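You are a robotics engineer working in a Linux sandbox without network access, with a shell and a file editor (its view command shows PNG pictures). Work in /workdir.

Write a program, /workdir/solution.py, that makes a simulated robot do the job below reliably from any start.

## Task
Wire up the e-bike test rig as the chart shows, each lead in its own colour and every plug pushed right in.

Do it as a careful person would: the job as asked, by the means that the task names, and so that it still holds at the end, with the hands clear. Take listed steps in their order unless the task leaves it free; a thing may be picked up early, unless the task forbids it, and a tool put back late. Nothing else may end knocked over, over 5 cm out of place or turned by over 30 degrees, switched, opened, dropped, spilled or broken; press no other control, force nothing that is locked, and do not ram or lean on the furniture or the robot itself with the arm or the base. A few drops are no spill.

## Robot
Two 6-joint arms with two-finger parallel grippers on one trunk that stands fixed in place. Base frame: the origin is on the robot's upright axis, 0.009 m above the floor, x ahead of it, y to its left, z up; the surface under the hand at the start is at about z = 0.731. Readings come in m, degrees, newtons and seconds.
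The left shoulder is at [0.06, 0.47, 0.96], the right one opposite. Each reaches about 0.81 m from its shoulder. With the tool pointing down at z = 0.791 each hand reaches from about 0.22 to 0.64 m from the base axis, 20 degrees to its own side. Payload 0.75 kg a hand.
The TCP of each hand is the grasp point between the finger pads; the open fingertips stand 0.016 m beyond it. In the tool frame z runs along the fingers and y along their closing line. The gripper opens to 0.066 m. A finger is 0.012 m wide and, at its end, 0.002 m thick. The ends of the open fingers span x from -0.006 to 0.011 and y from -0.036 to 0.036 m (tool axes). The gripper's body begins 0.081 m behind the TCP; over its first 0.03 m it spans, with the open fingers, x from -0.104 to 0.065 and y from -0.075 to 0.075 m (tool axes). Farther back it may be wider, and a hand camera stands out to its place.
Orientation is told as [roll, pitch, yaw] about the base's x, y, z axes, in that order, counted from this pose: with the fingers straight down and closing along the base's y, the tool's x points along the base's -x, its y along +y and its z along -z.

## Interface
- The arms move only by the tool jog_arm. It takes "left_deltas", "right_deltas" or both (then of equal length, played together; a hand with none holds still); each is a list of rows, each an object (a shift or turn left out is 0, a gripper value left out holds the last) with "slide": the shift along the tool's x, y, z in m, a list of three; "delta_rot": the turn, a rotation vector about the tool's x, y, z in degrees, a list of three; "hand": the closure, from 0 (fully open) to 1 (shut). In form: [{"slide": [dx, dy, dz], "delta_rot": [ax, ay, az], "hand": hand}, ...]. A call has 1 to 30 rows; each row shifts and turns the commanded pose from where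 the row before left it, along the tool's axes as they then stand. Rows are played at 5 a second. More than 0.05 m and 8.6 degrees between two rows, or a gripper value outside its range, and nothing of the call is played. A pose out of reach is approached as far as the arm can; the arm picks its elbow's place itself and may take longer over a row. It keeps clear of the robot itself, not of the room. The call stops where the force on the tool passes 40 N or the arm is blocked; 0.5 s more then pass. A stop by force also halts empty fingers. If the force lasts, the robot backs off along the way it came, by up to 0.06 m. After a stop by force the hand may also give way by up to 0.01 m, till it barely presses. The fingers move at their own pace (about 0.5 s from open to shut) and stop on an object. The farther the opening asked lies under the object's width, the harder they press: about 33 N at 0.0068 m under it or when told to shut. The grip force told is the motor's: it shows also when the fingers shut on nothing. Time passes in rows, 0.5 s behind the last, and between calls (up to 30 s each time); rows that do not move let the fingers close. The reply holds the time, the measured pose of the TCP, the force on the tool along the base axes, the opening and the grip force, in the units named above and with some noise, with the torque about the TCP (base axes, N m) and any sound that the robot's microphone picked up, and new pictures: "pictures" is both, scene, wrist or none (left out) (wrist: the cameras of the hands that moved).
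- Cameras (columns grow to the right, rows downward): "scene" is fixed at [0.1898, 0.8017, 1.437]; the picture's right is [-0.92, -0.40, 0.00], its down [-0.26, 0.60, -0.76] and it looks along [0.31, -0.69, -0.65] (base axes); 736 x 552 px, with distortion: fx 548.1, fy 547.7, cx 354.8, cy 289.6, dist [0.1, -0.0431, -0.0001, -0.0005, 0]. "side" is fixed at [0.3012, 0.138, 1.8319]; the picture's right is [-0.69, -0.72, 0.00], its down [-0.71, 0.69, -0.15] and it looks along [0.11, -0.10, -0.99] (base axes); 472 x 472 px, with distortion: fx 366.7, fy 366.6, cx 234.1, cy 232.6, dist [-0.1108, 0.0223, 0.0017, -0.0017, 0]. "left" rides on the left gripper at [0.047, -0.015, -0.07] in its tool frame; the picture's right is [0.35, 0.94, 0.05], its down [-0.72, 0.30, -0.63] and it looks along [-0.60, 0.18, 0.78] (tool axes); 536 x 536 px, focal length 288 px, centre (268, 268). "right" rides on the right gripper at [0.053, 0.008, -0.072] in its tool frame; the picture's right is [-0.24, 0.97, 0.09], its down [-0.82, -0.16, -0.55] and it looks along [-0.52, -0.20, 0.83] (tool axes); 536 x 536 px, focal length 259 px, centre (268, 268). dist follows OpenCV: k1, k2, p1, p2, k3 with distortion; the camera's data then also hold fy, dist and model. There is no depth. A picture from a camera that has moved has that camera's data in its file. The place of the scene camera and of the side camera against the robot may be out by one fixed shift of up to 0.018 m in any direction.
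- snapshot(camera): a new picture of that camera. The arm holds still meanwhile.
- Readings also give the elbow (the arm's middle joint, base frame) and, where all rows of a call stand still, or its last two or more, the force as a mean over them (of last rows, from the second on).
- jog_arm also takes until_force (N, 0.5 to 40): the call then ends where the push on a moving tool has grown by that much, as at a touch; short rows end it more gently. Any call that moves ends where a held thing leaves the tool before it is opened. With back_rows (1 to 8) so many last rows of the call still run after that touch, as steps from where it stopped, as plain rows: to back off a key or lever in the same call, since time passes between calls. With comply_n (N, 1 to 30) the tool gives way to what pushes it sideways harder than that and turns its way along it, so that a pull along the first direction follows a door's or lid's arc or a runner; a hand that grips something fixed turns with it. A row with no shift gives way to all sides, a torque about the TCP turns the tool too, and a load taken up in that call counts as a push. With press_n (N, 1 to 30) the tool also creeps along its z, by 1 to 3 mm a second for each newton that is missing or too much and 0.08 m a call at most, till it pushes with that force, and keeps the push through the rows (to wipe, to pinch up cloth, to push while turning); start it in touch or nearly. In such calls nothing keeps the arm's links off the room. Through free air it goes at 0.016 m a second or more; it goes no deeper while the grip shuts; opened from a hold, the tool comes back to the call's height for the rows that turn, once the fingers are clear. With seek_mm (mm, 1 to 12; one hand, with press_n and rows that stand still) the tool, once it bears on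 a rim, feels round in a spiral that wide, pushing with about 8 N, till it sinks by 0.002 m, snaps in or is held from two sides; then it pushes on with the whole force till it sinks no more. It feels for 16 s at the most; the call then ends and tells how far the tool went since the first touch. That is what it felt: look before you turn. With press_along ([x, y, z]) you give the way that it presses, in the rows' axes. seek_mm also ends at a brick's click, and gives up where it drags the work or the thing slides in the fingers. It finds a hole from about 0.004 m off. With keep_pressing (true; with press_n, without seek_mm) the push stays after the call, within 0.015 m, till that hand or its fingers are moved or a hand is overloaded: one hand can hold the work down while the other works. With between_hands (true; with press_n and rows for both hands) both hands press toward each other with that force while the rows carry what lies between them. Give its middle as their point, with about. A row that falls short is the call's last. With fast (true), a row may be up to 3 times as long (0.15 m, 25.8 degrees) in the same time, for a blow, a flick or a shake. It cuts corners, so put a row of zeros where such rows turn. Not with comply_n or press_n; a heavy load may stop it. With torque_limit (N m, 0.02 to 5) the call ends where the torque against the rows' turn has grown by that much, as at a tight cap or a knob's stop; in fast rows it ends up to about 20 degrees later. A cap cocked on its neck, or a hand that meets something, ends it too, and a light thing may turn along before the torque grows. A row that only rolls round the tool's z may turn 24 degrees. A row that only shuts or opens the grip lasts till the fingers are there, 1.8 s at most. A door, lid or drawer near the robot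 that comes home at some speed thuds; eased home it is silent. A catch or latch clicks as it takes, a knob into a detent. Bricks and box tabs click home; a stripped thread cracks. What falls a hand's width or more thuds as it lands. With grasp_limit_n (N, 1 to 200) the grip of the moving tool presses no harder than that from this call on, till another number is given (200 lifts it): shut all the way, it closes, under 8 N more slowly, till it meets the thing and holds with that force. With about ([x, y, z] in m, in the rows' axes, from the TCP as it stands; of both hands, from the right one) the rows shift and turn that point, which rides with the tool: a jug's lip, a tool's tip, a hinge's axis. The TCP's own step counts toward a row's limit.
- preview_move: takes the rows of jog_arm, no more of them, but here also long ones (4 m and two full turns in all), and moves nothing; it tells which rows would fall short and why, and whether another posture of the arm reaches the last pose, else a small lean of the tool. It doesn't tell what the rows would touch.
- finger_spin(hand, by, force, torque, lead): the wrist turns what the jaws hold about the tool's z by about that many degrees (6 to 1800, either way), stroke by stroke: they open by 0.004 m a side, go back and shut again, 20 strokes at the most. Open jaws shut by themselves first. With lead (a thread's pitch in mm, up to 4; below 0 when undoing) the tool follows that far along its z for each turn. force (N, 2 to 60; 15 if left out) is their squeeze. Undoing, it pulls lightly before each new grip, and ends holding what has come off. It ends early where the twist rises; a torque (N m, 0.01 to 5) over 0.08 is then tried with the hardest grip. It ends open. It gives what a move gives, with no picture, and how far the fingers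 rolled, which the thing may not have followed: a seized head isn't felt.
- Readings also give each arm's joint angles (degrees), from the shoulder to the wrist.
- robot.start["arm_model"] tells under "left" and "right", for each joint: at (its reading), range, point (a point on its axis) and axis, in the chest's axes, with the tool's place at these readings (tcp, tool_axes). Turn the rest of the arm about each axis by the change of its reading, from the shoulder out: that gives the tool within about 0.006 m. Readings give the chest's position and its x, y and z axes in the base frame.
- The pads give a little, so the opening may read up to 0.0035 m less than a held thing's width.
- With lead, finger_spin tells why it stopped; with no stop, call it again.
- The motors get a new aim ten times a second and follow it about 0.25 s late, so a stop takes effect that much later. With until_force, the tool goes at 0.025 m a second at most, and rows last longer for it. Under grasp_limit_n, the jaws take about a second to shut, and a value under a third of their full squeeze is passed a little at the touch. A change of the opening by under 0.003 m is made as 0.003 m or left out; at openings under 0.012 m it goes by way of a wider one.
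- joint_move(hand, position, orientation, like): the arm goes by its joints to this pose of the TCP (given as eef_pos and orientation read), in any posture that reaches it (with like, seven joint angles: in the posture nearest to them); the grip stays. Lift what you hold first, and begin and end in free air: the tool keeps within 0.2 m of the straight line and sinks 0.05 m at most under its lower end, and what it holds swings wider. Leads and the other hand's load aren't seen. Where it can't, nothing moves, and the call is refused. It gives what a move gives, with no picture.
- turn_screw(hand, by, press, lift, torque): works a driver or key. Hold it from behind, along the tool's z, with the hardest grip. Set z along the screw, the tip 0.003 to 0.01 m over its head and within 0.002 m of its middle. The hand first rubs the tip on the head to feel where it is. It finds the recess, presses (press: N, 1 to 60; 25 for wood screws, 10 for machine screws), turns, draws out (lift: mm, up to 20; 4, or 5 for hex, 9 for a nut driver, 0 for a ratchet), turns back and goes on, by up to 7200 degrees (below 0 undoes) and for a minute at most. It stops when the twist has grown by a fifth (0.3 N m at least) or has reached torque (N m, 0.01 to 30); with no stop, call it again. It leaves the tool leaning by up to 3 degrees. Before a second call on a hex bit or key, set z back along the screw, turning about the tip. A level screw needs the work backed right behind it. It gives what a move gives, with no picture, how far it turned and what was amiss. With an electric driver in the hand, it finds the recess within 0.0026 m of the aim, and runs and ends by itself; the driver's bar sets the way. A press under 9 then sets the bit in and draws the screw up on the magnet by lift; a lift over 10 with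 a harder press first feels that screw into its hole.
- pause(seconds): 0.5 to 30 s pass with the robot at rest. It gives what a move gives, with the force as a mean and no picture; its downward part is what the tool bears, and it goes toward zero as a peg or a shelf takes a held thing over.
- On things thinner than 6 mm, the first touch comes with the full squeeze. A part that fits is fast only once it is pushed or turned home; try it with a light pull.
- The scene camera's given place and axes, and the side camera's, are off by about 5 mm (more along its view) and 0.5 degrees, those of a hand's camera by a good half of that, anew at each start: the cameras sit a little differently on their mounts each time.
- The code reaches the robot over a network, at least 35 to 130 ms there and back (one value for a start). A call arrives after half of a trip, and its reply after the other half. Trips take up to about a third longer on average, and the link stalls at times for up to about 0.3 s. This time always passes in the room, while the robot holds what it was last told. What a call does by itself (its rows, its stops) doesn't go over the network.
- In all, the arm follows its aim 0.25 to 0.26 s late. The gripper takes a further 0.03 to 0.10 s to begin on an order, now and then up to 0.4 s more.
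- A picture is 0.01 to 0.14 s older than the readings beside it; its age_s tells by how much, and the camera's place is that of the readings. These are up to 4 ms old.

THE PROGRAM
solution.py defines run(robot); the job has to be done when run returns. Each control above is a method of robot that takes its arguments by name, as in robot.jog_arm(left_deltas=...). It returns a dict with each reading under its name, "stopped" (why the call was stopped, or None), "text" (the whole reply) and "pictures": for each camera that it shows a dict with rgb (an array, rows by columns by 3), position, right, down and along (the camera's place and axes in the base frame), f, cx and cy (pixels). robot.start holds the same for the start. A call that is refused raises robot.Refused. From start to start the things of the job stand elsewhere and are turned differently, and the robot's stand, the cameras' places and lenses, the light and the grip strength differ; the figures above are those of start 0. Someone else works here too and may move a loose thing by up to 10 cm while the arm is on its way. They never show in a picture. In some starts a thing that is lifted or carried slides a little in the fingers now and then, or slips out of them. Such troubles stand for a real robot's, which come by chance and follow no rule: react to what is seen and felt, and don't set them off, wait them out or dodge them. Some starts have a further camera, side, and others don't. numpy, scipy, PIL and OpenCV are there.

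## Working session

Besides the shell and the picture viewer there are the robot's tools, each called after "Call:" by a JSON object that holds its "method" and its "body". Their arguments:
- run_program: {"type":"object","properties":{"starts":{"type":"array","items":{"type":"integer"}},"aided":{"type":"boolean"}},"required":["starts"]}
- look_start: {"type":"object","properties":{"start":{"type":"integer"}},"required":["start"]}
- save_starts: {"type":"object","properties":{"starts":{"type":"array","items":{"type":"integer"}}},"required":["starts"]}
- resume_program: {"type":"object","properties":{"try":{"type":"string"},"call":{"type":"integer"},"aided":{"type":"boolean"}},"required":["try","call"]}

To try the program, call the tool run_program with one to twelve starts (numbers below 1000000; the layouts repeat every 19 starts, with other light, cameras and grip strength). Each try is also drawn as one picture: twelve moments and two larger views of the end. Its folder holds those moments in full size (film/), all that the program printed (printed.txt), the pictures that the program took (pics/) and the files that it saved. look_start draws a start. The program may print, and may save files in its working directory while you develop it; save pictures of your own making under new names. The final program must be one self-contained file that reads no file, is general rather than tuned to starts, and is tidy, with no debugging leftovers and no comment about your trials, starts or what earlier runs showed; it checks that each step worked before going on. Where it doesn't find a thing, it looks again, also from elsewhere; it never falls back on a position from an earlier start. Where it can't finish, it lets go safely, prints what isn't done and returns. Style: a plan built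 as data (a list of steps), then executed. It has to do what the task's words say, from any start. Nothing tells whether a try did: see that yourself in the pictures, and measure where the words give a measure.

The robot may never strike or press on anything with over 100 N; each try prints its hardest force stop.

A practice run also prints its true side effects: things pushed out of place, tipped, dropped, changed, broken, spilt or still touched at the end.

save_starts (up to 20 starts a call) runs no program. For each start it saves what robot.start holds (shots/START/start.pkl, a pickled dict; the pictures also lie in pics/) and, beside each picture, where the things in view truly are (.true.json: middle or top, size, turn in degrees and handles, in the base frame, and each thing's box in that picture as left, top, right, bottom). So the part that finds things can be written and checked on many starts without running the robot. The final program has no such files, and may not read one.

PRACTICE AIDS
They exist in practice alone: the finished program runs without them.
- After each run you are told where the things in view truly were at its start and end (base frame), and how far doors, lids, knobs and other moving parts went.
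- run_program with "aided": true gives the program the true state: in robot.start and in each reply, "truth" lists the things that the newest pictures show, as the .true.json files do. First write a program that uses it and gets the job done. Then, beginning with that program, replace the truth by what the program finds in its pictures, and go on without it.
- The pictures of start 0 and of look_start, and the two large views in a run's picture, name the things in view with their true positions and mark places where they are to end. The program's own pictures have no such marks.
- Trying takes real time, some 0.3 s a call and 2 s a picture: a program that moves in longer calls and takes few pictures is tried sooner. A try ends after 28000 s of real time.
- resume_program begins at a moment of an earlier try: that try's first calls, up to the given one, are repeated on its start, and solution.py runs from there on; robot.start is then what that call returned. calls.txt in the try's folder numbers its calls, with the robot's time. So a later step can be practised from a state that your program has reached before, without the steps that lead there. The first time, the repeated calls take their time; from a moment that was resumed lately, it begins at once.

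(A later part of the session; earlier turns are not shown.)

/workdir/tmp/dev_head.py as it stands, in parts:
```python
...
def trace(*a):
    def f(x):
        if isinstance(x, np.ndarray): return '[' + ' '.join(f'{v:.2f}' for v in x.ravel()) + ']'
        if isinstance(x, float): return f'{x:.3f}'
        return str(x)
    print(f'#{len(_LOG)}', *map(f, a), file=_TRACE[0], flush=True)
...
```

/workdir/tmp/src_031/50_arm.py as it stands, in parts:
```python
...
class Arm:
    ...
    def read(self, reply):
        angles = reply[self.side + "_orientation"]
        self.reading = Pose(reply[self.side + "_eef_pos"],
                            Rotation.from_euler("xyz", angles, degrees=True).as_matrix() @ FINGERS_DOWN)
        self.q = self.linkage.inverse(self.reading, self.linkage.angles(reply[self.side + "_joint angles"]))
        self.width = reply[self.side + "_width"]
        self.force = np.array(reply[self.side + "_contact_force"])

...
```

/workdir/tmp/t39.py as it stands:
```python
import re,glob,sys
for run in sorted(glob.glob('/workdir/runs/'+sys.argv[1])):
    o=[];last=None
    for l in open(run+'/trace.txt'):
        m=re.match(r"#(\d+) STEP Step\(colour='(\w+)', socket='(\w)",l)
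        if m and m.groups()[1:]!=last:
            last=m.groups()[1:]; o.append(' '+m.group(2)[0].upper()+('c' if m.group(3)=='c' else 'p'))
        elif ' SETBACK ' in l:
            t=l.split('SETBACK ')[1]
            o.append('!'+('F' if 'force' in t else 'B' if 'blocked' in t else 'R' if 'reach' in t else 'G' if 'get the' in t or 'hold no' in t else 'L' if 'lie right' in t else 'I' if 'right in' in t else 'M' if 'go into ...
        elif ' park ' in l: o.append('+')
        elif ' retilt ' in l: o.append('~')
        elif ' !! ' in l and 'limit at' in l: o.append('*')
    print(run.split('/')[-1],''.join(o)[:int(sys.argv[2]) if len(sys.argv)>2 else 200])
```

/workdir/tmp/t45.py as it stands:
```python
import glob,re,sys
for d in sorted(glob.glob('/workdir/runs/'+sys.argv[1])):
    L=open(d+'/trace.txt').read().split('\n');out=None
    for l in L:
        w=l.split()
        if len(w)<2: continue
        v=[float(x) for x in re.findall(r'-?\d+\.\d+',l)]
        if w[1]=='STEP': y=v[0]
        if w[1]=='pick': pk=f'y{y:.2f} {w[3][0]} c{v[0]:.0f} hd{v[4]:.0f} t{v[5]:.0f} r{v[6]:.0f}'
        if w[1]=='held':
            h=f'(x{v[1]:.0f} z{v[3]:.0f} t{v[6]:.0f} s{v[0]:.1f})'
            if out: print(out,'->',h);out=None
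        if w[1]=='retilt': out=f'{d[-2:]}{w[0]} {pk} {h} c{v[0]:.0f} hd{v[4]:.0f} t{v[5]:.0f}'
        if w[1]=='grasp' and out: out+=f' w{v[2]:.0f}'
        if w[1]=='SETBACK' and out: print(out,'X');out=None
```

```bash
cd /workdir && cat src/70_pick* src/80_insert*
```

```text
# ------------------------------------------------------------------ picking up

# How to take a lying plug: the hand's lean, the fingers' place along the body and their opening.
Grip = namedtuple("Grip", "tilt roll along opening", defaults=(25 * DEG, 0, -0.003, 0.024))
HOVER_OPENING = 0.036
SOFT_SQUEEZE, FULL_SQUEEZE = 5, 200  # limits in newtons
LEG = 0.19  # left to itself a lead lies in a U; this is the length of each leg
CORD_ALONG = -0.02  # a grip farther back than this takes the plug by its cord


def grip_pose(plug, grip):
    """The hand round the lying plug, with its lowest fingertip on the table."""
    R = attitude(plug.heading, grip.tilt + np.arcsin(plug.axis[2]), grip.roll)
    radius = BODY_RADIUS if grip.along > CORD_ALONG else CORD_RADIUS
    overlap = (BODY_RADIUS - np.abs(R[2, :2]) @ (0.007, radius)) / -R[2, 2]
    middle = plug.middle - np.clip(plug.middle[2] - LYING_Z, -0.003, 0.003) * Z
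    return Pose(middle + grip.along * plug.axis - R @ (0.001, 0, FINGERTIP - overlap), R)


def in_hand(plug, grip):
    return plug.moved(grip_pose(plug, grip).inv())


def tightness(room):
    return (max(0.008 - room, 0) / 0.003) ** 2


def descents(cell, arm, pose, plug, opening):
    """The postures from which the hand can be lowered to this pose at a plug on the table."""
    hover = pose.shifted(0.07 * Z - 0.03 * direction(plug.heading))
    for strain, q, _ in arm.postures(pose, hover):
        room = min(clearance(arm, pose, opening, cell.filled), clearance(arm, hover, HOVER_OPENING, cell.filled))
        if room > 0:
            yield Choice(strain + tightness(room), q)


def straightened(cell, plug, grip):
    """The plug as it would lie if its cord ran straight to it from where this grip takes hold."""
    if grip.along > CORD_ALONG:
        return plug
    cord = cv2.GaussianBlur(0.7 * (cell.leads == COLOURS.index(plug.colour)) + 0.3 * (cell.leads >= 0), (0, 0), 1.5)
    point, heading = plug.middle + CORD_ALONG * plug.axis, plug.heading
    point[2], bends = LYING_Z, np.linspace(-0.7, 0.7, 21)
    for _ in range(round((CORD_ALONG - grip.along) / 0.01)):
        probes = point - direction(heading + bends)[:, None] * np.linspace(0.005, 0.025, 9)[:, None]
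        heading += bends[np.argmax(on_grid(cord, probes).mean(axis=1) - 0.1 * bends ** 2)]
        point = point - 0.01 * direction(heading)
    return Plug(plug.colour, point - grip.along * direction(heading), direction(heading))


def crowding(cell, plug, grip):
    """The cost of the leads that lie where the fingers come down for this grip, or worse, on what they take."""
    offsets = GRID[cell.leads >= 0] - plug.middle
    ahead, aside = offsets @ direction(plug.heading), np.abs(offsets @ direction(plug.heading + np.pi / 2))
    own = (cell.leads[cell.leads >= 0] == COLOURS.index(plug.colour)) & (aside < BODY_RADIUS + 0.0025)
    under = (np.abs(ahead - grip.along - 0.002) < 0.009) & (aside < grip.opening / 2 + 0.004)
    return np.where(aside < 0.005, 24, 6)[under & ~own].sum() * (GRID_STEP / 0.01) ** 2


def free_grip(cell, arm, plug, grip):
    """The grip with the fingers placed where the leads are least in their way."""
    def cost(other):
        room = clearance(arm, grip_pose(plug, other), other.opening, cell.filled)
        return (crowding(cell, plug, other) + tightness(room)
                + ((other.along - grip.along) / 0.005) ** 2 + 0.055 / other.opening)

    openings = [min(grip.opening, 0.02), grip.opening]
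    openings += [0.03] * int(abs(grip.roll) < 12 * DEG) + [0.04, 0.055] * int(grip.along < CORD_ALONG and not grip.roll)
    return min((grip._replace(along=grip.along + shift, opening=opening)
                for shift, opening in product((-0.005, -0.0025, 0, 0.0025, 0.005), openings)), key=cost)


def grips_plug(arm):
    return 0.009 < arm.width < 0.0145


def see_held(arm, view, trust=1.0):
    """Find the held plug in the hand's view. Returns it in the rig frame.

    One view tells its distance and pitch only roughly; a small change of these is trusted by this much.
    """
    def edges(_, plug):
        points, normals = upper_edges(view, plug)
        camera_side = view.tool.R[:, 1] * np.sign(arm.seat.p[1])
        shown = ((points - plug.middle) @ camera_side < 0.0045) | past_fingers(view, points)
        return points[shown], normals[shown]

    if not grips_plug(arm):
        raise Setback("the fingers hold no plug")
    known = arm.held._replace(axis=unit(arm.held.axis * (1, 0, 1)))
    seen = clearest(fit_plug(view, known.shifted(slip * known.axis).moved(view.tool),
                             (0.004, 0.002, 0.003, 0.006, 0.2), 0.003, edges)
                    for slip in (0, -0.004, 0.004, -0.008, 0.008)).moved(view.tool.inv())
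    trace("held", seen.share, seen.middle * 1e3, seen.axis / DEG, "tip", seen.moved(view.tool).tip * 1e3, seen.moved(view.tool).axis[1:] / DEG, "w", arm.width * 1e3)
    keep("plug", tuple(seen.moved(view.tool)))
    if seen.share < 0.52:
        raise Setback("the plug does not lie right in the fingers")
    if seen.axis @ known.axis > np.cos(12 * DEG) and np.linalg.norm(seen.middle - known.middle) < 0.006:
        ray = unit(seen.middle - arm.seat.p)
        seen = Plug(seen.colour, seen.middle + (1 - trust) * ray * ((known.middle - seen.middle) @ ray),
                    unit(seen.axis + (1 - trust) * (known.axis - seen.axis)))
    arm.held = seen
    return seen.moved(view.tool)


def entangled(view, plug):
    """Whether another lead runs over the held plug's body."""
    names = view.palette.names(view.colours(plug.middle + np.outer(np.linspace(-0.014, 0.014, 28), plug.axis)))
    return np.mean((names >= 0) & (names != COLOURS.index(plug.colour))) > 0.14


def ease_off(cell, arm):
    """Take the push off the hand."""
    with suppress(Setback):
        cell.play(arm, arm.rows([arm.at_ease()], 0.25))


def let_go(cell, arm):
    ease_off(cell, arm)
    arm.held = None
    cell.play(arm, [{"hand": closure(Grip().opening)}], grasp_limit_n=FULL_SQUEEZE)


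def settle(cell, arm, pose, free):
    """Set the fingertips gently down on the table in this pose; in the air the upward force reads as free."""
    for rise in (0.004, 0, -0.003, -0.006, -0.009, -0.012):
        path = straight_path(arm, [pose.shifted(rise * Z)])
        cell.play(arm, arm.rows(arm.commands(path), 0.15) + [STILL])
        trace("lower", arm.tool.minus(pose) * MMDEG, arm.force)
        if arm.force[2] > free + 7 or rise < 0 and arm.tool.p[2] < pose.p[2] - rise / 2:
            break
    if arm.force[2] > free + 12:
        ease_off(cell, arm)


def lower(cell, arm, pose, **manner):
    """Bring the hand down onto the table from above. Returns how the upward force reads in the air."""
    cell.move(arm, pose.shifted(0.05 * Z), pose.shifted(0.018 * Z), pace=0.4, **manner)
    free = arm.force[2]
    settle(cell, arm, pose, free)
    return free


def take(cell, arm, plug, grip):
    """Close the fingers on the plug or its cord, and lift it. Returns the view of it."""
    arm.held, pose = in_hand(plug, grip), grip_pose(plug, grip)
    cell.play(arm, [{"hand": 1}, STILL], grasp_limit_n=FULL_SQUEEZE)
    trace("grasp", grip.along * 1e3, grip.opening * 1e3, arm.width * 1e3)
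    by_cord = grip.along < CORD_ALONG
    if not (arm.width > 0.001 if by_cord else grips_plug(arm)):
        raise Setback("the fingers did not get the lead")
    back = -direction(plug.heading)
    drawn = pose.shifted(0.008 * Z + 0.025 * back)
    buried = not by_cord and crowding(cell, plug, Grip(along=BODY_LENGTH / 2, opening=0)) > 6
    way = [drawn] if buried and clearance(arm, drawn, arm.width, cell.filled) > 0.003 else []
    return cell.move(arm, *way, pose.shifted((CARRY_Z - plug.middle[2]) * Z + 0.02 * back), pace=0.3, look=True)


def pick_up(cell, arm, plug, grip):
    """Take up a lying plug with about this grip. Returns the view of it in the fingers."""
    arm.taken = straightened(cell, plug, grip)
    grip = free_grip(cell, arm, arm.taken, grip)
    lower(cell, arm, grip_pose(arm.taken, grip), opening=grip.opening)
    return take(cell, arm, arm.taken, grip)


def laying_pose(held, spot, roll=0.0):
    """The hand's pose that puts the held plug where the spot plug is."""
    R = attitude(0, np.arctan2(held.axis[2], held.axis[0]))
    R = about(Z, spot.heading) @ about(X, roll) @ turn(np.cross(R @ held.axis, X)) @ R
    return Pose(spot.middle - R @ held.middle, R)


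# ----------------------------------------------------------------- plugging in

MOUTH_DEPTH = 0.0008  # from here on the socket holds the pin's tip from the sides
TAPER_DEPTH = 0.0017  # a pin that stops short of this has missed the socket
STAYING_DEPTH = 0.005  # from here on a plug stays in the socket by itself
SAGGING_DEPTH = 0.007  # short of this, it may hang askew
HOME_DEPTH = PIN_LENGTH - 0.0007
PUSH_STEP = 0.0012
LEEWAY = (0, -0.0005, -0.0014), (0, 0.0005, -0.0004)  # of the body off the axis; with its tail up, it jams
FORCE_STEP, FORCE_LIMIT, PULL_LIMIT = 1.5, 33, 30  # newtons


def socket_pose(held, y, depth, roll, rise=0.0):
    """The hand's pose that puts the held plug's pin this deep into the socket at y."""
    return laying_pose(held, plugged(held.colour, y, depth), roll).shifted(rise * Z)


def entries(cell, step, arm, held):
    """The postures, each with the hand's roll, from which the held plug can be pushed into its socket.

    The camera judges the plug best if it lies in the fingers at a middling tilt.
    """
    hold = (max(abs(np.arcsin(held.axis[2]) / DEG - 30) - 11, 0) / 1.5) ** 2
    for roll in np.arange(-49, 50, 7) * DEG:
        home = socket_pose(held, step.y, PIN_LENGTH, roll)
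        for strain, q, _ in arm.postures(home, socket_pose(held, step.y, -0.04, roll, CARRY_Z)):
            if clearance(arm, home, Grip().opening, cell.filled.keys() - {step.y}) > 0.001:
                yield Choice(strain + hold + (roll / (12 * DEG)) ** 2, q, roll)


def carry(cell, step, q, heading, goals, last_heading=0.0):
    """The best of the goals for a plug that is held in this posture with this heading.

    Once the lead's other end is plugged in, a turn the wrong way round would put a loop into it.
    """
    free_side = np.sign(step.y - step.other_y) * 110 * DEG
    wanted = wrap(last_heading - free_side) - wrap(heading - free_side)

    def cost(goal):
        turned = winding(q, goal.q)
        looped = step.other_y in cell.filled and abs(turned - wanted) > np.pi
        return 25 * looped + (turned / (130 * DEG)) ** 2 + 0.5 * (q[4] * goal.q[4] < 0)

    return cheapest(goal.plus(cost(goal)) for goal in goals)


def push(cell, arm, plug, y, roll, rise=0.0):
    """Push the held plug, last seen as given, straight on into the socket. Returns whether it snapped.

    The arm is soft and the plug pivots easily in the fingers. So the hand goes in short steps, is
    steered back onto the socket's axis after each, and pushes harder only while the plug sticks.
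    """
    held = plug.moved(arm.tool.inv())
    lead, force, aim = arm.command.minus(arm.reading), 0.0, plug.tip[0]
    deepest, idle, since_snap = aim, 0, 0
    for _ in range(70):
        plug = held.moved(arm.tool)
        depth = plug.tip[0]
        deepest, idle = (depth, 0) if depth > deepest + 0.0005 else (deepest, idle + 1)
        missed = depth < TAPER_DEPTH and (force > 5 or idle > 9)
        trace("push", force, plug.tip * 1e3 - y * 1e3 * Y, arm.rig.R.T @ arm.force, lead[:3] * 1e3)
        if missed or depth > PIN_LENGTH + 0.001 or since_snap > 2 or -arm.force @ arm.rig.R[:, 0] > FORCE_LIMIT:
            break
        height = rise * np.interp(depth, (0.003, 0.006), (1, 0.4))
        off_axis, stride = (plug.middle - (0, y, height)) * (0, 1, 1), PUSH_STEP
        if depth < MOUTH_DEPTH:
            lead[:3] += 0.5 * arm.rig.R @ (max(aim - depth, 0) * X - off_axis)
            stride *= 0.4 if np.linalg.norm(off_axis) > 0.0008 - 0.2 * depth else 1
        else:
            off_axis -= off_axis.clip(*LEEWAY)
            lead[:3] -= 0.7 * arm.rig.R @ off_axis
            if aim - depth > 0.0005:
                force += FORCE_STEP * np.interp(np.linalg.norm(off_axis), (0.0005, 0.0015), (1, 0.15))
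        aim = min(aim + 0.0005, depth) + stride
        target = arm.linkage.forward(arm.joints_for(socket_pose(held, y, aim, roll, height), arm.q))[0]
        reply = cell.play(arm, arm.rows([target.plus(lead + arm.give(held.tip, force * X))], 0.15))
        since_snap += since_snap > 0 or "snap" in str(reply.get("heard"))
    return since_snap > 0


def depth_held(cell, arm):
    """Look how deep the held plug's pin is in its socket."""
    return see_held(arm, cell.view(arm, cell.play(arm, [STILL], look=True), learn=False), trust=0.4).tip[0]


def try_push(cell, arm, *aim):
    """Push the held plug and tell how deep its pin then is."""
    with suppress(Setback):
        if push(cell, arm, *aim):
            return PIN_LENGTH
    return depth_held(cell, arm)


def depth_seen(view, step):
    """How deep a plug of the step's colour is in its socket; zero if the view shows none there."""
    plug = clearest(fit_plug(view, plugged(step.colour, step.y, depth), (0.004, 0.001, 0.0007, 0.03, 0.02), 0.003)
                    for depth in (PIN_LENGTH, STAYING_DEPTH))
    trace("seen", step.colour, step.y, plug.share, plug.tip * 1e3 - step.y * 1e3 * Y, plug.axis[1:] / DEG)
    keep("plug", tuple(plug))
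    return max(plug.tip[0], 0) if plug.share > 0.5 and abs(plug.tip[1] - step.y) < 0.003 else 0


def leave(cell, step, arm):
    """Leave the held plug in the socket, draw the hand back and see that the plug is right in."""
    cell.filled[step.y] = step.colour
    let_go(cell, arm)
    view = cell.move(arm, arm.tool.shifted(0.045 * Z - 0.025 * X), pace=0.3, look=True)
    if depth_seen(view, step) < HOME_DEPTH:
        raise Setback("the plug is not right in")


def plug_in(cell, step, arm):
    """Take the held plug to its socket, push it in and leave it there. After a miss, aim higher or lower."""
    choice = carry(cell, step, arm.q, arm.held.moved(arm.tool).heading, entries(cell, step, arm, arm.held))
    see_held(arm, cell.travel(arm, choice, pace=0.7, look=True), trust=0.6)
    y, roll = step.y, choice.what
    trace("entry", choice.cost, roll / DEG, choice.q / DEG)
    for rise in (0.0003, 0.0025, -0.002, 0.0045):
        cell.move(arm, socket_pose(arm.held, y, -0.026, roll, rise + 0.006),
                  socket_pose(arm.held, y, -0.014, roll, rise + 0.003), pace=0.25)
        view = cell.move(arm, socket_pose(arm.held, y, -0.007, roll, rise + 0.001), pace=0.08, look=True)
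        if try_push(cell, arm, see_held(arm, view, trust=0.3), y, roll, rise) > STAYING_DEPTH:
            return leave(cell, step, arm)
        ease_off(cell, arm)
        cell.move(arm, arm.tool.shifted(-0.02 * X), pace=0.15)
        if arm.astray:
            cell.resync(arm)
    raise Setback("the plug did not go into the socket")


def pull_out(cell, step, arm):
    """Draw the held plug back out of the step's socket."""
    ease_off(cell, arm)
    eased = arm.command
    for force in np.arange(4, PULL_LIMIT, FORCE_STEP):
        if arm.tool(arm.held.tip)[0] > -0.002:
            cell.play(arm, arm.rows([eased.plus(arm.give(arm.held.tip, -force * X))], 0.15))
    ease_off(cell, arm)
    if depth_held(cell, arm) > 0:
        raise Setback("the plug sticks half way in")
    del cell.filled[step.y]


def press_home(cell, step, afresh):
    """Look closely at a plug that was left in its socket; if need be, take hold of it and push it home.

    With afresh, one that stands well out is drawn out and put in anew.
    """
    holds = [in_hand(plugged(step.colour, step.y), Grip(tilt * DEG, along=-0.006)) for tilt in (25, 35, 18)]
    choice = cheapest(Choice(cost + k, q, (arm, held, roll)) for arm, (k, held) in product(cell.arms, enumerate(holds))
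                      for cost, q, roll in entries(cell, step, arm, held))
    if choice.cost == np.inf:
        raise Setback("no hand reaches the socket")
    y, (arm, held, roll) = step.y, choice.what
    depth = depth_seen(cell.travel(arm, choice, opening=Grip().opening, look=True), step)
    if not depth:
        del cell.filled[y]
        cell.hints[step.colour] = y
        raise Setback("the plug has come out of the socket")
    if depth < HOME_DEPTH:
        cell.move(arm, socket_pose(held, y, depth - 0.012, roll, 0.012), pace=0.25)
        cell.move(arm, socket_pose(held, y, depth, roll, -0.0025 * (depth < SAGGING_DEPTH)), pace=0.08)
        arm.held, arm.taken = held, plugged(step.colour, y)
        with suppress(Setback):
            view = cell.view(arm, cell.play(arm, [{"hand": 1}, STILL], look=True), learn=False)
            seen = see_held(arm, view)
            sag = min(seen.middle[2] + 0.001, 0) * 1.3
            depth = try_push(cell, arm, plugged(step.colour, y, seen.tip[0]).shifted(sag * Z), y, roll)
            if afresh and depth < HOME_DEPTH - 0.001:
                pull_out(cell, step, arm)
        (leave if y in cell.filled else plug_in)(cell, step, arm)
```

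```bash
cd /workdir && cat src/60_cell*
```

```text
# -------------------------------------------------------- moving and looking

STILL = {"slide": [0, 0, 0]}
CARRY_Z = 0.032
TRUNK_FRONT = 0.205  # in the base frame


class Setback(Exception):
    """Something did not work this time."""


class Snag(Setback):
    """The hand was held up on its way."""


def closure(opening):
    return float(np.clip(1 - opening / FULL_OPENING, 0, 1))


@lru_cache(64)
def hand_points(opening):
    """Points on the hand in tool axes: the fingers' edges, then the gripper's body and camera."""
    fingers = [(0.001 + edge * (0.007 + 0.25 * back), side * (opening / 2 + outer * (0.002 + 0.41 * back)),
                FINGERTIP - back)
               for back in np.linspace(0, 0.097, 13) for edge in (-1, 1) for side in (-1, 1) for outer in (0, 1)]
    body = list(product(np.linspace(-0.104, 0.065, 9), (-0.03, -0.01, 0.01, 0.03), (-0.081, -0.125)))
    camera = list(product((0.035, 0.075), (-0.035, 0.035), (-0.07, -0.1)))
    return np.array(fingers), np.array(body + camera)


def from_trunk(arm, tool):
    return (arm.rig @ tool)(hand_points(0)[1])[:, 0].min() - TRUNK_FRONT


def clearance(arm, tool, opening, filled=()):
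    """How far the hand is from the rig, from plugs in these sockets and, with its body, from table and trunk."""
    fingers, body = (tool(points) for points in hand_points(opening))
    x, y, z = np.vstack([fingers, body]).T
    gaps = [np.maximum(front - x, z - top) for front, top in RIG_STEPS]
    gaps += [np.max([-0.045 - x, np.abs(y - socket) - 0.008, z - 0.008], axis=0) for socket in filled]
    return min(np.min(gaps), body[:, 2].min() - TABLE_Z - 0.012, from_trunk(arm, tool))


def straight_path(arm, poses):
    """Postures along straight lines through the poses."""
    path = [arm.q]
    for pose in poses:
        q = arm.joints_for(pose, path[-1])
        if arm.linkage.room(q) < 0:
            raise Setback(f"the {arm.side} arm cannot reach there")
        path.extend(arm.linkage.route(path[-1], q)[1:])


class Cell:
    """The robot at the rig. Poses are those of the hand's TCP in the rig frame."""

    def __init__(self, robot):
        self.robot = robot
        self.arms = [Arm(robot.start, side) for side in ("left", "right")]
        self.marks = []
        self.filled = {}  # for the y of each socket that holds a plug, its colour
        self.leads = np.full(GRID.shape[:2], -1)  # the lead colour last seen at each point of the table
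        self.hints = {}  # for each colour, the y at which to look first for its plugs
        self.picks = []  # the step and the posture of every pick so far
        self.troubles = {}  # for each step of the plan, its last setback

    def anchors(self, colour):
        """Where the lead's cord leaves those of its plugs that are in sockets, as seen from above."""
        return [np.array([-0.045, y, LYING_Z]) for y in self.filled if self.filled[y] == colour]

    def note(self, reply):
        for arm in self.arms:
            arm.read(reply)
        return reply

    def resync(self, arm):
        """Make the arm's command known again, by ordering it outright to where it stands."""
        pose = arm.at_ease()
        angles = Rotation.from_matrix(pose.R @ FINGERS_DOWN).as_euler("xyz", degrees=True)
        with suppress(self.robot.Refused):
            self.note(self.robot.joint_move(hand=arm.side, position=pose.p.tolist(), orientation=angles.tolist(),
                                            like=np.insert(arm.q * arm.linkage.sense / DEG, 2, 0).tolist()))
            arm.command, arm.astray = pose, False

    def play(self, arm, rows, look=False, **options):
        """Play the arm's rows. Returns the last reply."""
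        for first in range(0, len(rows), 30):
            options[arm.side + "_deltas"] = rows[first:first + 30]
            options["pictures"] = "wrist" if look and first + 30 >= len(rows) else "none"
            reply = self.note(self.robot.jog_arm(**options))
            if reply["stopped"] or "out of reach" in reply["text"]:
                arm.command, arm.astray = arm.reading if reply["stopped"] else arm.at_ease(), True
                raise Snag(f"a move was cut short ({reply['stopped'] or 'out of reach'})")
        return reply

    def follow(self, arm, path, pace=1.0, opening=None, look=False):
        """Take the arm through the postures in free air; with look, return the view from the last."""
        swings = np.abs(np.diff(path, axis=0)).max(axis=1) / (11 * DEG) + 1e-9
        rows = arm.rows(arm.commands(path), pace, swings) + [STILL] * (2 if look else 1)
        if opening is not None:
            rows.insert(0, {"hand": closure(opening)})
        reply = self.play(arm, rows, look, fast=pace > 1)
        miss = np.linalg.norm(arm.tool.p - arm.tool_at(path[-1]).p)
        if miss > 0.04 or np.abs(arm.q - path[-1]).max() > 45 * DEG:
            arm.command, arm.astray = arm.at_ease(), True
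            self.resync(arm)
            raise Snag(f"the {arm.side} arm did not follow")
        arm.learn_slack(path)
        return self.view(arm, reply) if look else None

    def move(self, arm, *poses, **manner):
        """Take the hand straight through poses that are close by."""
        return self.follow(arm, straight_path(arm, poses), **manner)

    def view(self, arm, reply, learn=True):
        view = View(reply["pictures"][arm.side], arm.tool @ arm.seat, arm.seat, arm.palette)
        if self.marks:
            view.agree = arm.calibrate(view, self.marks, learn=learn)
            arm.palette.learn(view)
            view.rgb /= arm.palette.white
        keep(arm.side, (view.pose.p, view.pose.R)); keep("looks", (arm.seat.p, arm.seat.R, arm.palette.white, arm.palette.hues))
        return view

    def fly(self, arm, q, pace=2.0, tries=3, **manner):
        """Take the hand to a posture by a way that keeps clear of the table and the rig.

        From one low place to another a plug goes in an arch, so that its cord passes over the others.
        """
        if arm.tool.p[2] < CARRY_Z - 0.005:
            lift = (CARRY_Z + 0.012 - arm.tool.p[2]) * Z - min(from_trunk(arm, arm.tool), 0) * X
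            self.move(arm, arm.tool.shifted(lift), pace=0.5)
        if arm.astray:
            self.resync(arm)
        start, end = arm.tool.p, arm.tool_at(q).p
        usual = min(0.5 * apart(start, end), 0.1) if arm.held and max(start[2], end[2]) < 0.1 else 0
        path = max((arm.linkage.route(arm.q, q, arch) for arch in (usual, 0.03, 0.07, 0.14)),
                   key=lambda path: min(0.015, *(clearance(arm, arm.tool_at(q), arm.width, self.filled)
                                                 for q in path)))
        try:
            return self.follow(arm, path, pace, **manner)
        except Setback:
            if tries > 1 and abs(arm.q[4]) < 8 * DEG:  # the wrist has stuck where it is straight
                return self.fly(arm, q, 0.9 * pace, tries - 1, **manner)
            raise

    def rest(self, arm):
        """Let the hand wait high up in front of its own shoulder."""
        pose = Pose(arm.linkage.shoulder + (0.3, -0.04 * arm.sign, 0.02), FINGERS_DOWN)
        if np.linalg.norm(arm.reading.p - pose.p) > 0.05:
            self.fly(arm, arm.linkage.inverse(pose))

    def travel(self, arm, choice, **manner):
        """Fly to the chosen posture, with the other hand out of the way."""
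        if choice.cost == np.inf:
            raise Setback(f"the {arm.side} arm cannot reach there")
        self.rest(self.arms[arm is self.arms[0]])
        return self.fly(arm, choice.q, **manner)

    def look_at(self, target, ray, distance, headings, arms=None, inward=12 * DEG):
        """Look at the target along about this ray, with the arm that does so most easily.

        The line of sight leans inward from the fingers' direction, towards their tips.
        """
        def choices(distance):
            sight = about(Y, -inward) @ Z
            for heading, tilt, roll in product(headings, range(-70, 51, 10), (-30, -15, 0, 15, 30)):
                R = attitude(heading * DEG, tilt * DEG, roll * DEG)
                askew = np.arccos(min(R @ sight @ unit(np.array(ray)), 1)) / DEG
                for arm in (arms or self.arms) if askew < 40 else ():
                    pose = Pose(target - R @ (distance * sight + arm.seat.p), R)
                    q = arm.joints_for(pose)
                    if clearance(arm, pose, FULL_OPENING) > 0.035:
                        cost = 0.4 * arm.linkage.strain(q) + (askew / 12) ** 2 + 0.3 * np.abs(q - arm.q).max()
                        yield Choice(cost, q, arm)

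        for stretch in (1, 1.3, 1.7):
            best = cheapest(choices(stretch * distance))
            if best.cost < np.inf:
                return self.travel(best.what, best, look=True, opening=FULL_OPENING)
        raise Setback("no hand can look there")


# -------------------------------------------------------------------- survey

def find_rig(cell):
    """Find the rig with one hand's camera, and give both arms that first idea of its place."""
    for y, tilt, arm in product((0.17, 0.31, 0.05, 0.45), (-42, -30), cell.arms):
        pose = Pose((0.36, y * arm.sign, 0.94), attitude(np.pi, tilt * DEG))
        view = cell.travel(arm, cheapest(arm.postures(pose)), look=True)
        rig, agree = spot_rig(view)
        trace("spot", arm.side, agree)
        if agree >= 17:
            for each in cell.arms:
                each.rig = Pose(rig.p, about(Z, rotvec(rig.R)[2]))
            cell.marks = controller_marks() + socket_marks()
            arm.calibrate(view, cell.marks, guess=rig.inv() @ view.pose)
            return
    raise Setback("the rig was not found")


def read_labels(cell):
    """The names on the port blocks, from left to right."""
    fixed, legend = controller_marks() + socket_marks(), Legend(PORT_NAMES)
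    cell.marks = fixed + [mark for name, y in product(PORT_NAMES, BLOCK_Y)
                          for mark in label_marks(name, y, len(name))]
    for y, distance in ((0.2, 0.3), (0.26, 0.24), (0.14, 0.34)):
        for side in (1, -1):
            with suppress(Setback):
                view = cell.look_at((0, y * side, 0.01), (1, 0, -1), distance, [180])
                if view.agree:
                    legend.add(label_scores(view))
        trace("labels", legend.reading(), np.sort(legend.scores)[:, -2:])
        if legend.reading():
            cell.marks = fixed + [mark for name, y in zip(legend.reading(), BLOCK_Y)
                                  for mark in label_marks(name, y, 2)]
            return legend.reading()
    raise Setback("the port labels could not be read")


def read_chart(cell):
    """The lead colour and the port name for each of the controller's sockets."""
    legends = Legend(COLOURS), Legend(PORT_NAMES)
    for y, up in ((0.02, 0.02), (0.02, -0.05), (0.02, 0.08), (-0.08, 0), (0.12, 0), (-0.08, 0.08), (0.12, -0.08)):
        with suppress(Setback):
            view = cell.look_at(CHART_MIDDLE + y * Y + up * CHART_UP, (1, 0, -0.35), 0.48, [165, 180, 195])
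            for legend, scores in zip(legends, chart_scores(view)):
                legend.add(scores)
                trace("chart", legend.reading(), np.sort(legend.scores)[:, -2:])
        if all(legend.reading() for legend in legends):
            return list(zip(*(legend.reading() for legend in legends)))
    raise Setback("the chart could not be read")


def tune(cell, arm):
    """Look at the rig with the hand turned several ways, to learn how its camera truly sits."""
    y = np.clip(arm.rig.inv()(arm.linkage.shoulder)[1] * arm.sign - 0.3, 0.22, 0.33) * arm.sign
    for distance, headings in ((0.3, [160, 180, 200]), (0.19, [-90, -60, 60, 90]), (0.19, [-20, 0, 20])):
        with suppress(Setback):
            cell.look_at((0, y, 0.01), (0.5, 0, -1), distance, headings, [arm])


def loose_plugs(cell, view):
    """The plugs that lie loose in this view. Also notes where the leads run."""
    top, shown = top_view(view)
    names = np.where(shown, view.palette.names(top), -1)
    cell.leads = np.where(shown & past_fingers(view, GRID) | (names >= 0), names, cell.leads)
    plugs = [plug for plug in lying_plugs(view, names, top.max(axis=2))
             if all(apart(view.on_level(view.project(plug.middle), 0), plugged(colour, y).middle) > 0.018
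                    for y, colour in cell.filled.items() if colour == plug.colour)]
    trace("loose", *[f"{p.colour}({p.middle[0]*1e3:.0f},{p.middle[1]*1e3:.0f},{p.middle[2]*1e3:.1f},{p.heading/DEG:.0f},{p.axis[2]/DEG:.0f},{p.share*100:.0f}%)" for p in plugs])
    keep("loose", [tuple(p) for p in plugs])
    return plugs


def look_at_table(cell, y, x=-0.135, ray=-Z, distance=0.34):
    return loose_plugs(cell, cell.look_at((x, y, TABLE_Z), ray, distance, (-20, 0, 20, 160, 180, 200), inward=22 * DEG))


def cord_ends(cell, colour):
    """Where the lead was last seen to end, away from its socket: guesses at a plug that cannot be made out."""
    points = GRID[(cell.leads == COLOURS.index(colour)) & OPEN_TABLE]
    points = points[::1 + len(points) // 600]
    ends = []
    for point in points:
        near = points[apart(points, point) < 0.04]
        if len(near) > len(points) / 25 and all(apart(point, anchor) > 0.06 for anchor in cell.anchors(colour)):
            ends.append((point, point - near.mean(axis=0)))
    plugs = []
    for point, outward in sorted(ends, key=lambda end: -np.linalg.norm(end[1])):
        if np.linalg.norm(outward) > 0.012 and all(apart(point, plug.middle) > 0.03 for plug in plugs):
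            plugs.append(Plug(colour, point - 0.005 * unit(outward), unit(outward)))
    return plugs


def find_plugs(cell, colour):
    """Look for the lead's loose plugs, first where they are likely to be, then from elsewhere."""
    hint = np.clip(cell.hints.get(colour, 0), -0.32, 0.32)
    places = sorted((hint, -0.3, -0.1, 0.1, 0.3), key=lambda y: abs(y - hint) + (0 < abs(y - hint) < 0.08))
    count, plugs = 2 - len(cell.anchors(colour)), []
    cell.leads[cell.leads == COLOURS.index(colour)] = -1
    for sight in ((-0.135, 0.1 * X - Z, 0.34), (-0.12, 0.45 * X - Z, 0.25), (-0.23, -0.2 * X - Z, 0.28)):
        for y in places:
            with suppress(Setback):
                seen = look_at_table(cell, y, *sight)
                plugs = distinct(plugs + [plug for plug in seen if plug.colour == colour])[:count]
            if sum(plug.share > 0.7 for plug in plugs) == count:
                break
        if plugs:
            return plugs
    plugs = cord_ends(cell, colour)[:1]
    if not plugs:
        raise Setback(f"no loose {colour} plug was found")
    return plugs
```

```bash
cd /workdir/tmp && ls .. | head -30; ls ../runs 2>/dev/null | tail -8; cat tr.sh; python3 t39.py '031*' 400; python3 t45.py '031*' | head -20
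```

```text
mk.sh
pics
runs
shots
solution.py
src
start0
tmp
027_start56
028_start33
029_start33
030_start33
031_start27
031_start31
031_start33
031_start36
#!/bin/bash
# tr.sh RUN from to [pattern]
awk -v a=${2:-0} -v b=${3:-99999} '{n=substr($1,2)+0; if(n>=a&&n<=b)print}' /workdir/runs/$1/trace.txt | grep -E "${4:-STEP|SETBACK|pick|park|seen}" | sed -E 's/([0-9])\.([0-9])[0-9]+/\1.\2/g; s/Step\(colour=//; s/, y=.*//; s/socket=//' | grep -v "heard: snap *$" | cut -c1-${5:-170} | head -${6:-50}
031_start27  Yc Yp Pp Pc Bc Bp Gp Gc Oc Op Rc+ Rp
031_start31  Yc!I75 Yp Pp Pc Bc+ Bp Rc Rp Oc Op Gp Gc
031_start33  Yc Yp Bc+ Bp Rc Rp Pp Pc Oc Op Gp Gc
031_start36  Yc+ Yp Pp Pc!L206+++ Bc+ Bp~~!R404+ Rc Rp Oc Op Gp Gc
36#383 y-0.18 r c5 hd108 t25 r0 (x-6 z13 t25 s0.8) c7 hd-29 t25 w11 -> (x-6 z13 t23 s0.7)
36#394 y-0.18 r c5 hd108 t25 r0 (x-6 z13 t23 s0.7) c4 hd-29 t25 w11 -> (x-5 z11 t19 s0.7)
```

```bash
cd /workdir/tmp && ./tr.sh 031_start36 170 290 'STEP|SETBACK|pick|park|held|grasp|entry|hoist|!!' 150 60; ./tr.sh 031_start36 185 207 'push' 150 30
```

```text
#175 STEP 'purple', 'controller 3'
#177 pick 4.3 right [-149.0 -56.2 -30.1] 60.9 [25.0 0.0 -3.0] True [45.3 24.7 109.1 -155.3 -24.2 -35.9]
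#183 grasp 2.0 24.0 11.2
#184 held 0.8 [-2.3 0.2 8.3] [50.1 -0.1 27.6] tip [-148.8 -53.0 33.9] [49.9 -3.9] w 11.2
#185 held 0.7 [-2.5 0.1 9.4] [51.5 -0.4 25.0] tip [-39.8 17.7 30.6] [-0.0 3.0] w 11.2
#185 entry 1.1 7.0 [55.1 51.2 62.4 -21.3 45.6 -111.6]
#187 held 0.6 [-1.9 0.6 8.2] [51.5 -0.3 25.1] tip [-7.5 20.4 1.0] [-0.3 1.2] w 11.2
#206 held 0.3 [-8.1 -1.2 13.8] [54.3 -0.9 18.1] tip [7.8 22.6 -5.0] [-0.3 7.2] w 11.4
#206 SETBACK the plug does not lie right in the fingers
#210 park 2.8 [-125.0 -390.0 -28.5] -67.8 [28.0 21.6 116.0 -32.0 49.9 -61.8]
#217 STEP 'purple', 'controller 3'
#218 pick 6.6 right [-118.7 -388.9 -34.3] -85.8 [25.0 0.0 -3.0] False [27.0 27.2 105.1 -23.5 59.8 -53.6]
#225 grasp -3.0 30.0 11.4
#227 park 1.3 [-125.0 -375.0 -28.5] -70.4 [30.2 22.3 113.1 -27.8 52.7 -61.1]
#235 pick 7.1 right [-120.0 -376.6 -33.6] -87.9 [35.0 0.0 -3.0] False [32.4 32.3 99.9 -29.4 69.2 -44.7]
#241 grasp -3.0 30.0 11.4
#243 park 1.3 [-125.0 -375.0 -28.5] -70.4 [35.0 25.2 112.3 -37.3 58.5 -50.5]
#251 pick 7.5 right [-122.3 -375.4 -33.3] -89.4 [31.0 9.0 -3.0] True [32.8 27.5 107.4 -32.8 59.8 -35.4]
#257 grasp -3.0 30.0 11.4
#258 held 0.8 [3.2 -0.2 15.2] [47.6 0.4 31.8] tip [-122.6 -380.4 32.8] [-57.2 -2.4] w 11.4
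#260 held 0.8 [3.4 -0.1 15.5] [49.5 -0.0 28.8] tip [-42.7 20.0 31.5] [0.4 3.3] w 11.4
#260 entry 5.6 0.0 [58.3 52.2 61.6 148.8 -50.5 73.6]
#262 held 0.8 [3.8 0.1 14.5] [49.7 -0.0 28.5] tip [-8.8 18.5 -2.2] [-0.2 1.4] w 11.4
#187 push 0.0 [-7.6 0.6 0.0] [-5.7 -5.3 1.8] [4.4 3.6 11.3]
#188 push 0.0 [-6.2 -0.8 0.4] [-4.6 -5.9 1.0] [4.5 3.2 11.5]
#189 push 0.0 [-4.9 -0.4 0.5] [-5.5 -5.7 1.6] [4.4 3.7 11.4]
#190 push 0.0 [-3.5 0.4 0.5] [-6.2 -5.7 0.9] [4.4 3.9 11.3]
#191 push 0.0 [-1.7 -0.4 0.5] [-5.6 -6.3 1.8] [4.4 3.8 11.2]
#192 push 0.0 [-0.4 0.0 0.3] [-5.8 -5.8 1.1] [4.4 4.0 11.0]
#193 push 0.0 [1.0 0.7 -0.3] [-2.9 -3.9 0.6] [4.4 4.1 11.0]
#194 push 0.0 [1.6 1.2 -0.0] [-6.2 -7.5 1.2] [4.4 3.9 11.0]
#195 push 1.1 [2.0 1.2 0.0] [-5.6 -4.0 1.0] [4.4 3.4 10.9]
#196 push 2.5 [2.2 1.0 -0.1] [-9.4 -4.3 5.0] [4.5 3.0 10.8]
#197 push 4.0 [2.2 1.1 -0.0] [-14.9 -9.7 4.8] [4.5 2.8 10.7]
#198 push 5.5 [2.4 1.1 -0.4] [-12.4 -1.3 7.1] [4.5 2.4 10.5]
#199 push 6.8 [3.3 0.5 0.0] [-15.5 -5.3 3.7] [4.6 2.0 10.5]
#200 push 6.8 [3.4 0.4 -0.0] [-20.8 -10.4 6.0] [4.6 1.9 10.2]
#201 push 8.3 [3.5 0.6 -0.1] [-18.1 -4.8 6.6] [4.6 1.9 10.0]
#202 push 9.8 [3.6 0.5 -0.1] [-25.6 -8.7 7.6] [4.6 1.8 9.8]
#203 push 11.3 [4.1 0.7 -0.4] [-29.4 -12.2 9.5] [4.6 1.6 9.5]
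#204 push 12.8 [10.8 0.1 -1.2] [-24.8 -6.5 4.6] [4.6 1.3 9.4]
#205 push 12.8 [11.3 0.1 -1.1] [-27.8 -9.9 5.3] [4.6 1.3 9.4]
```

```bash
cd /workdir/tmp && cat t44.py | head -50; python3 t44.py 31 31 | head -60
```

```text
import sys,re
s=open('t42.py').read();exec(s[:s.index('print(')])
import collections
pk=[r[1][np.argmin(np.where(r[1][:,1]<9,r[1][:,4],0))] for r in first]
pk=np.array(pk)
for k,nm in((3,'z'),(2,'y')):
  for a,b in zip((-9,-1.5,-1,-.5,0,.5,1),(-1.5,-1,-.5,0,.5,1,9)):
    m=(pk[:,k]>=a)&(pk[:,k]<b)
    if m.any(): print(nm,a,b,f'{ok[m].sum()}/{m.sum()} F {F[m].mean():.1f} cmd {pk[m,0].mean():.1f}')
print('Fhist',np.histogram(F,np.arange(10,38,2))[0]);print('Fok  ',np.histogram(F[ok],np.arange(10,38,2))[0])
print('depth at peak',np.histogram(pk[:,1],np.arange(2,10,.5))[0])
c=collections.defaultdict(list)
for r,f,o in zip(first,F,ok): c[r[0].split('#')[0]].append(f'{f:.0f}'+'!'*(not o))
for k,v in c.items(): print(k,*v)
z -9 -1.5 13/14 F 19.5 cmd 10.9
z -1.5 -1 11/11 F 19.9 cmd 9.8
z -1 -0.5 15/15 F 17.7 cmd 7.8
z -0.5 0 5/6 F 21.8 cmd 10.1
z 0 0.5 2/2 F 17.4 cmd 5.6
z 0.5 1 1/1 F 14.7 cmd 6.0
y -1 -0.5 6/6 F 22.4 cmd 10.5
y -0.5 0 18/18 F 17.9 cmd 8.7
y 0 0.5 15/15 F 18.6 cmd 8.7
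y 0.5 1 7/8 F 20.2 cmd 11.0
y 1 9 1/2 F 21.0 cmd 8.8
Fhist [ 0  3 10 10  9  5  5  4  1  2  0  0  0]
Fok   [ 0  3 10  9  9  5  5  4  1  1  0  0  0]
depth at peak [ 0  1  2  0  1  0  1  5  7 18  3  6  3  2  0]
031_27 15 21 24 18 15 16 20 19 15 29 13 13
031_31 18! 20 17 22 25 18 13 17 15 20 17 18
031_33 23 22 15 16 19 21 24 14 15 18 23 27
031_36 18 25 17 29! 24 15 16 24 19 22 21 18 20
```

```bash
cd /workdir/tmp && cat > t46.py <<'E'
import sys,re,glob
import numpy as np
S=[];N=[]
for d in sorted(glob.glob('../runs/0*')):
    if int(d.split('/')[-1][:3])<int(sys.argv[1]): continue
    try: L=open(d+'/trace.txt').read().split('\n')
    except: continue
    snap={};cur=None;fresh=False
    for l in L:
        m=re.search(r"STEP Step\(colour='(\w+)'.*? y=(?:np.float64\()?([-\d.]+)",l)
        if m: cur=(m[1],round(float(m[2]),3))
        if 'snap' in l and '!!' in l: snap[cur]=snap.get(cur,0)+1
        if ' push ' in l: fresh=True
        m=re.search(r"#(\d+) seen (\w+) ([-\d.]+) ([-\d.]+) \[([-\d.]+)",l)
        if m and fresh:
            fresh=False
            k=(m[2],round(float(m[3]),3));dep=float(m[5])
            (S if snap.get(k) else N).append((dep,float(m[4]),d.split('/')[-1]+'#'+m[1]))
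print('snapped',len(S),np.histogram([s[0] for s in S],[-9,5,8,9,9.3,9.6,9.8,10,10.5,11,15])[0])
print([ (a,c) for a,b,c in S if a<9.6])
print('not',len(N),sorted((a,c) for a,b,c in N if a>8))
E
python3 t46.py 18 | cut -c1-2500
```

```text
snapped 376 [  0   1   2   3   4   6  12 209 124  15]
[(9.52, '020_start38#320'), (8.91, '022_start20#75'), (8.03, '024_start8#722'), (9.41, '024_start9#287'), (9.59, '024_start9#667'), (7.93, '026_start11#1144'), (9.23, '026_start17#248'), (9.14, '027_start33#71'), (9.12, '027_start33#524'), (9.54, '027_start33#543')]
not 40 [(8.25, '027_start56#90'), (8.43, '026_start12#176'), (8.54, '027_start56#120'), (8.66, '027_start33#784'), (8.67, '020_start20#143'), (8.67, '027_start56#308'), (8.86, '024_start20#143'), (8.99, '027_start33#509'), (9.01, '027_start31#136'), (9.01, '027_start36#296'), (9.1, '027_start27#186'), (9.33, '020_start38#282'), (9.52, '027_start47#254')]
```

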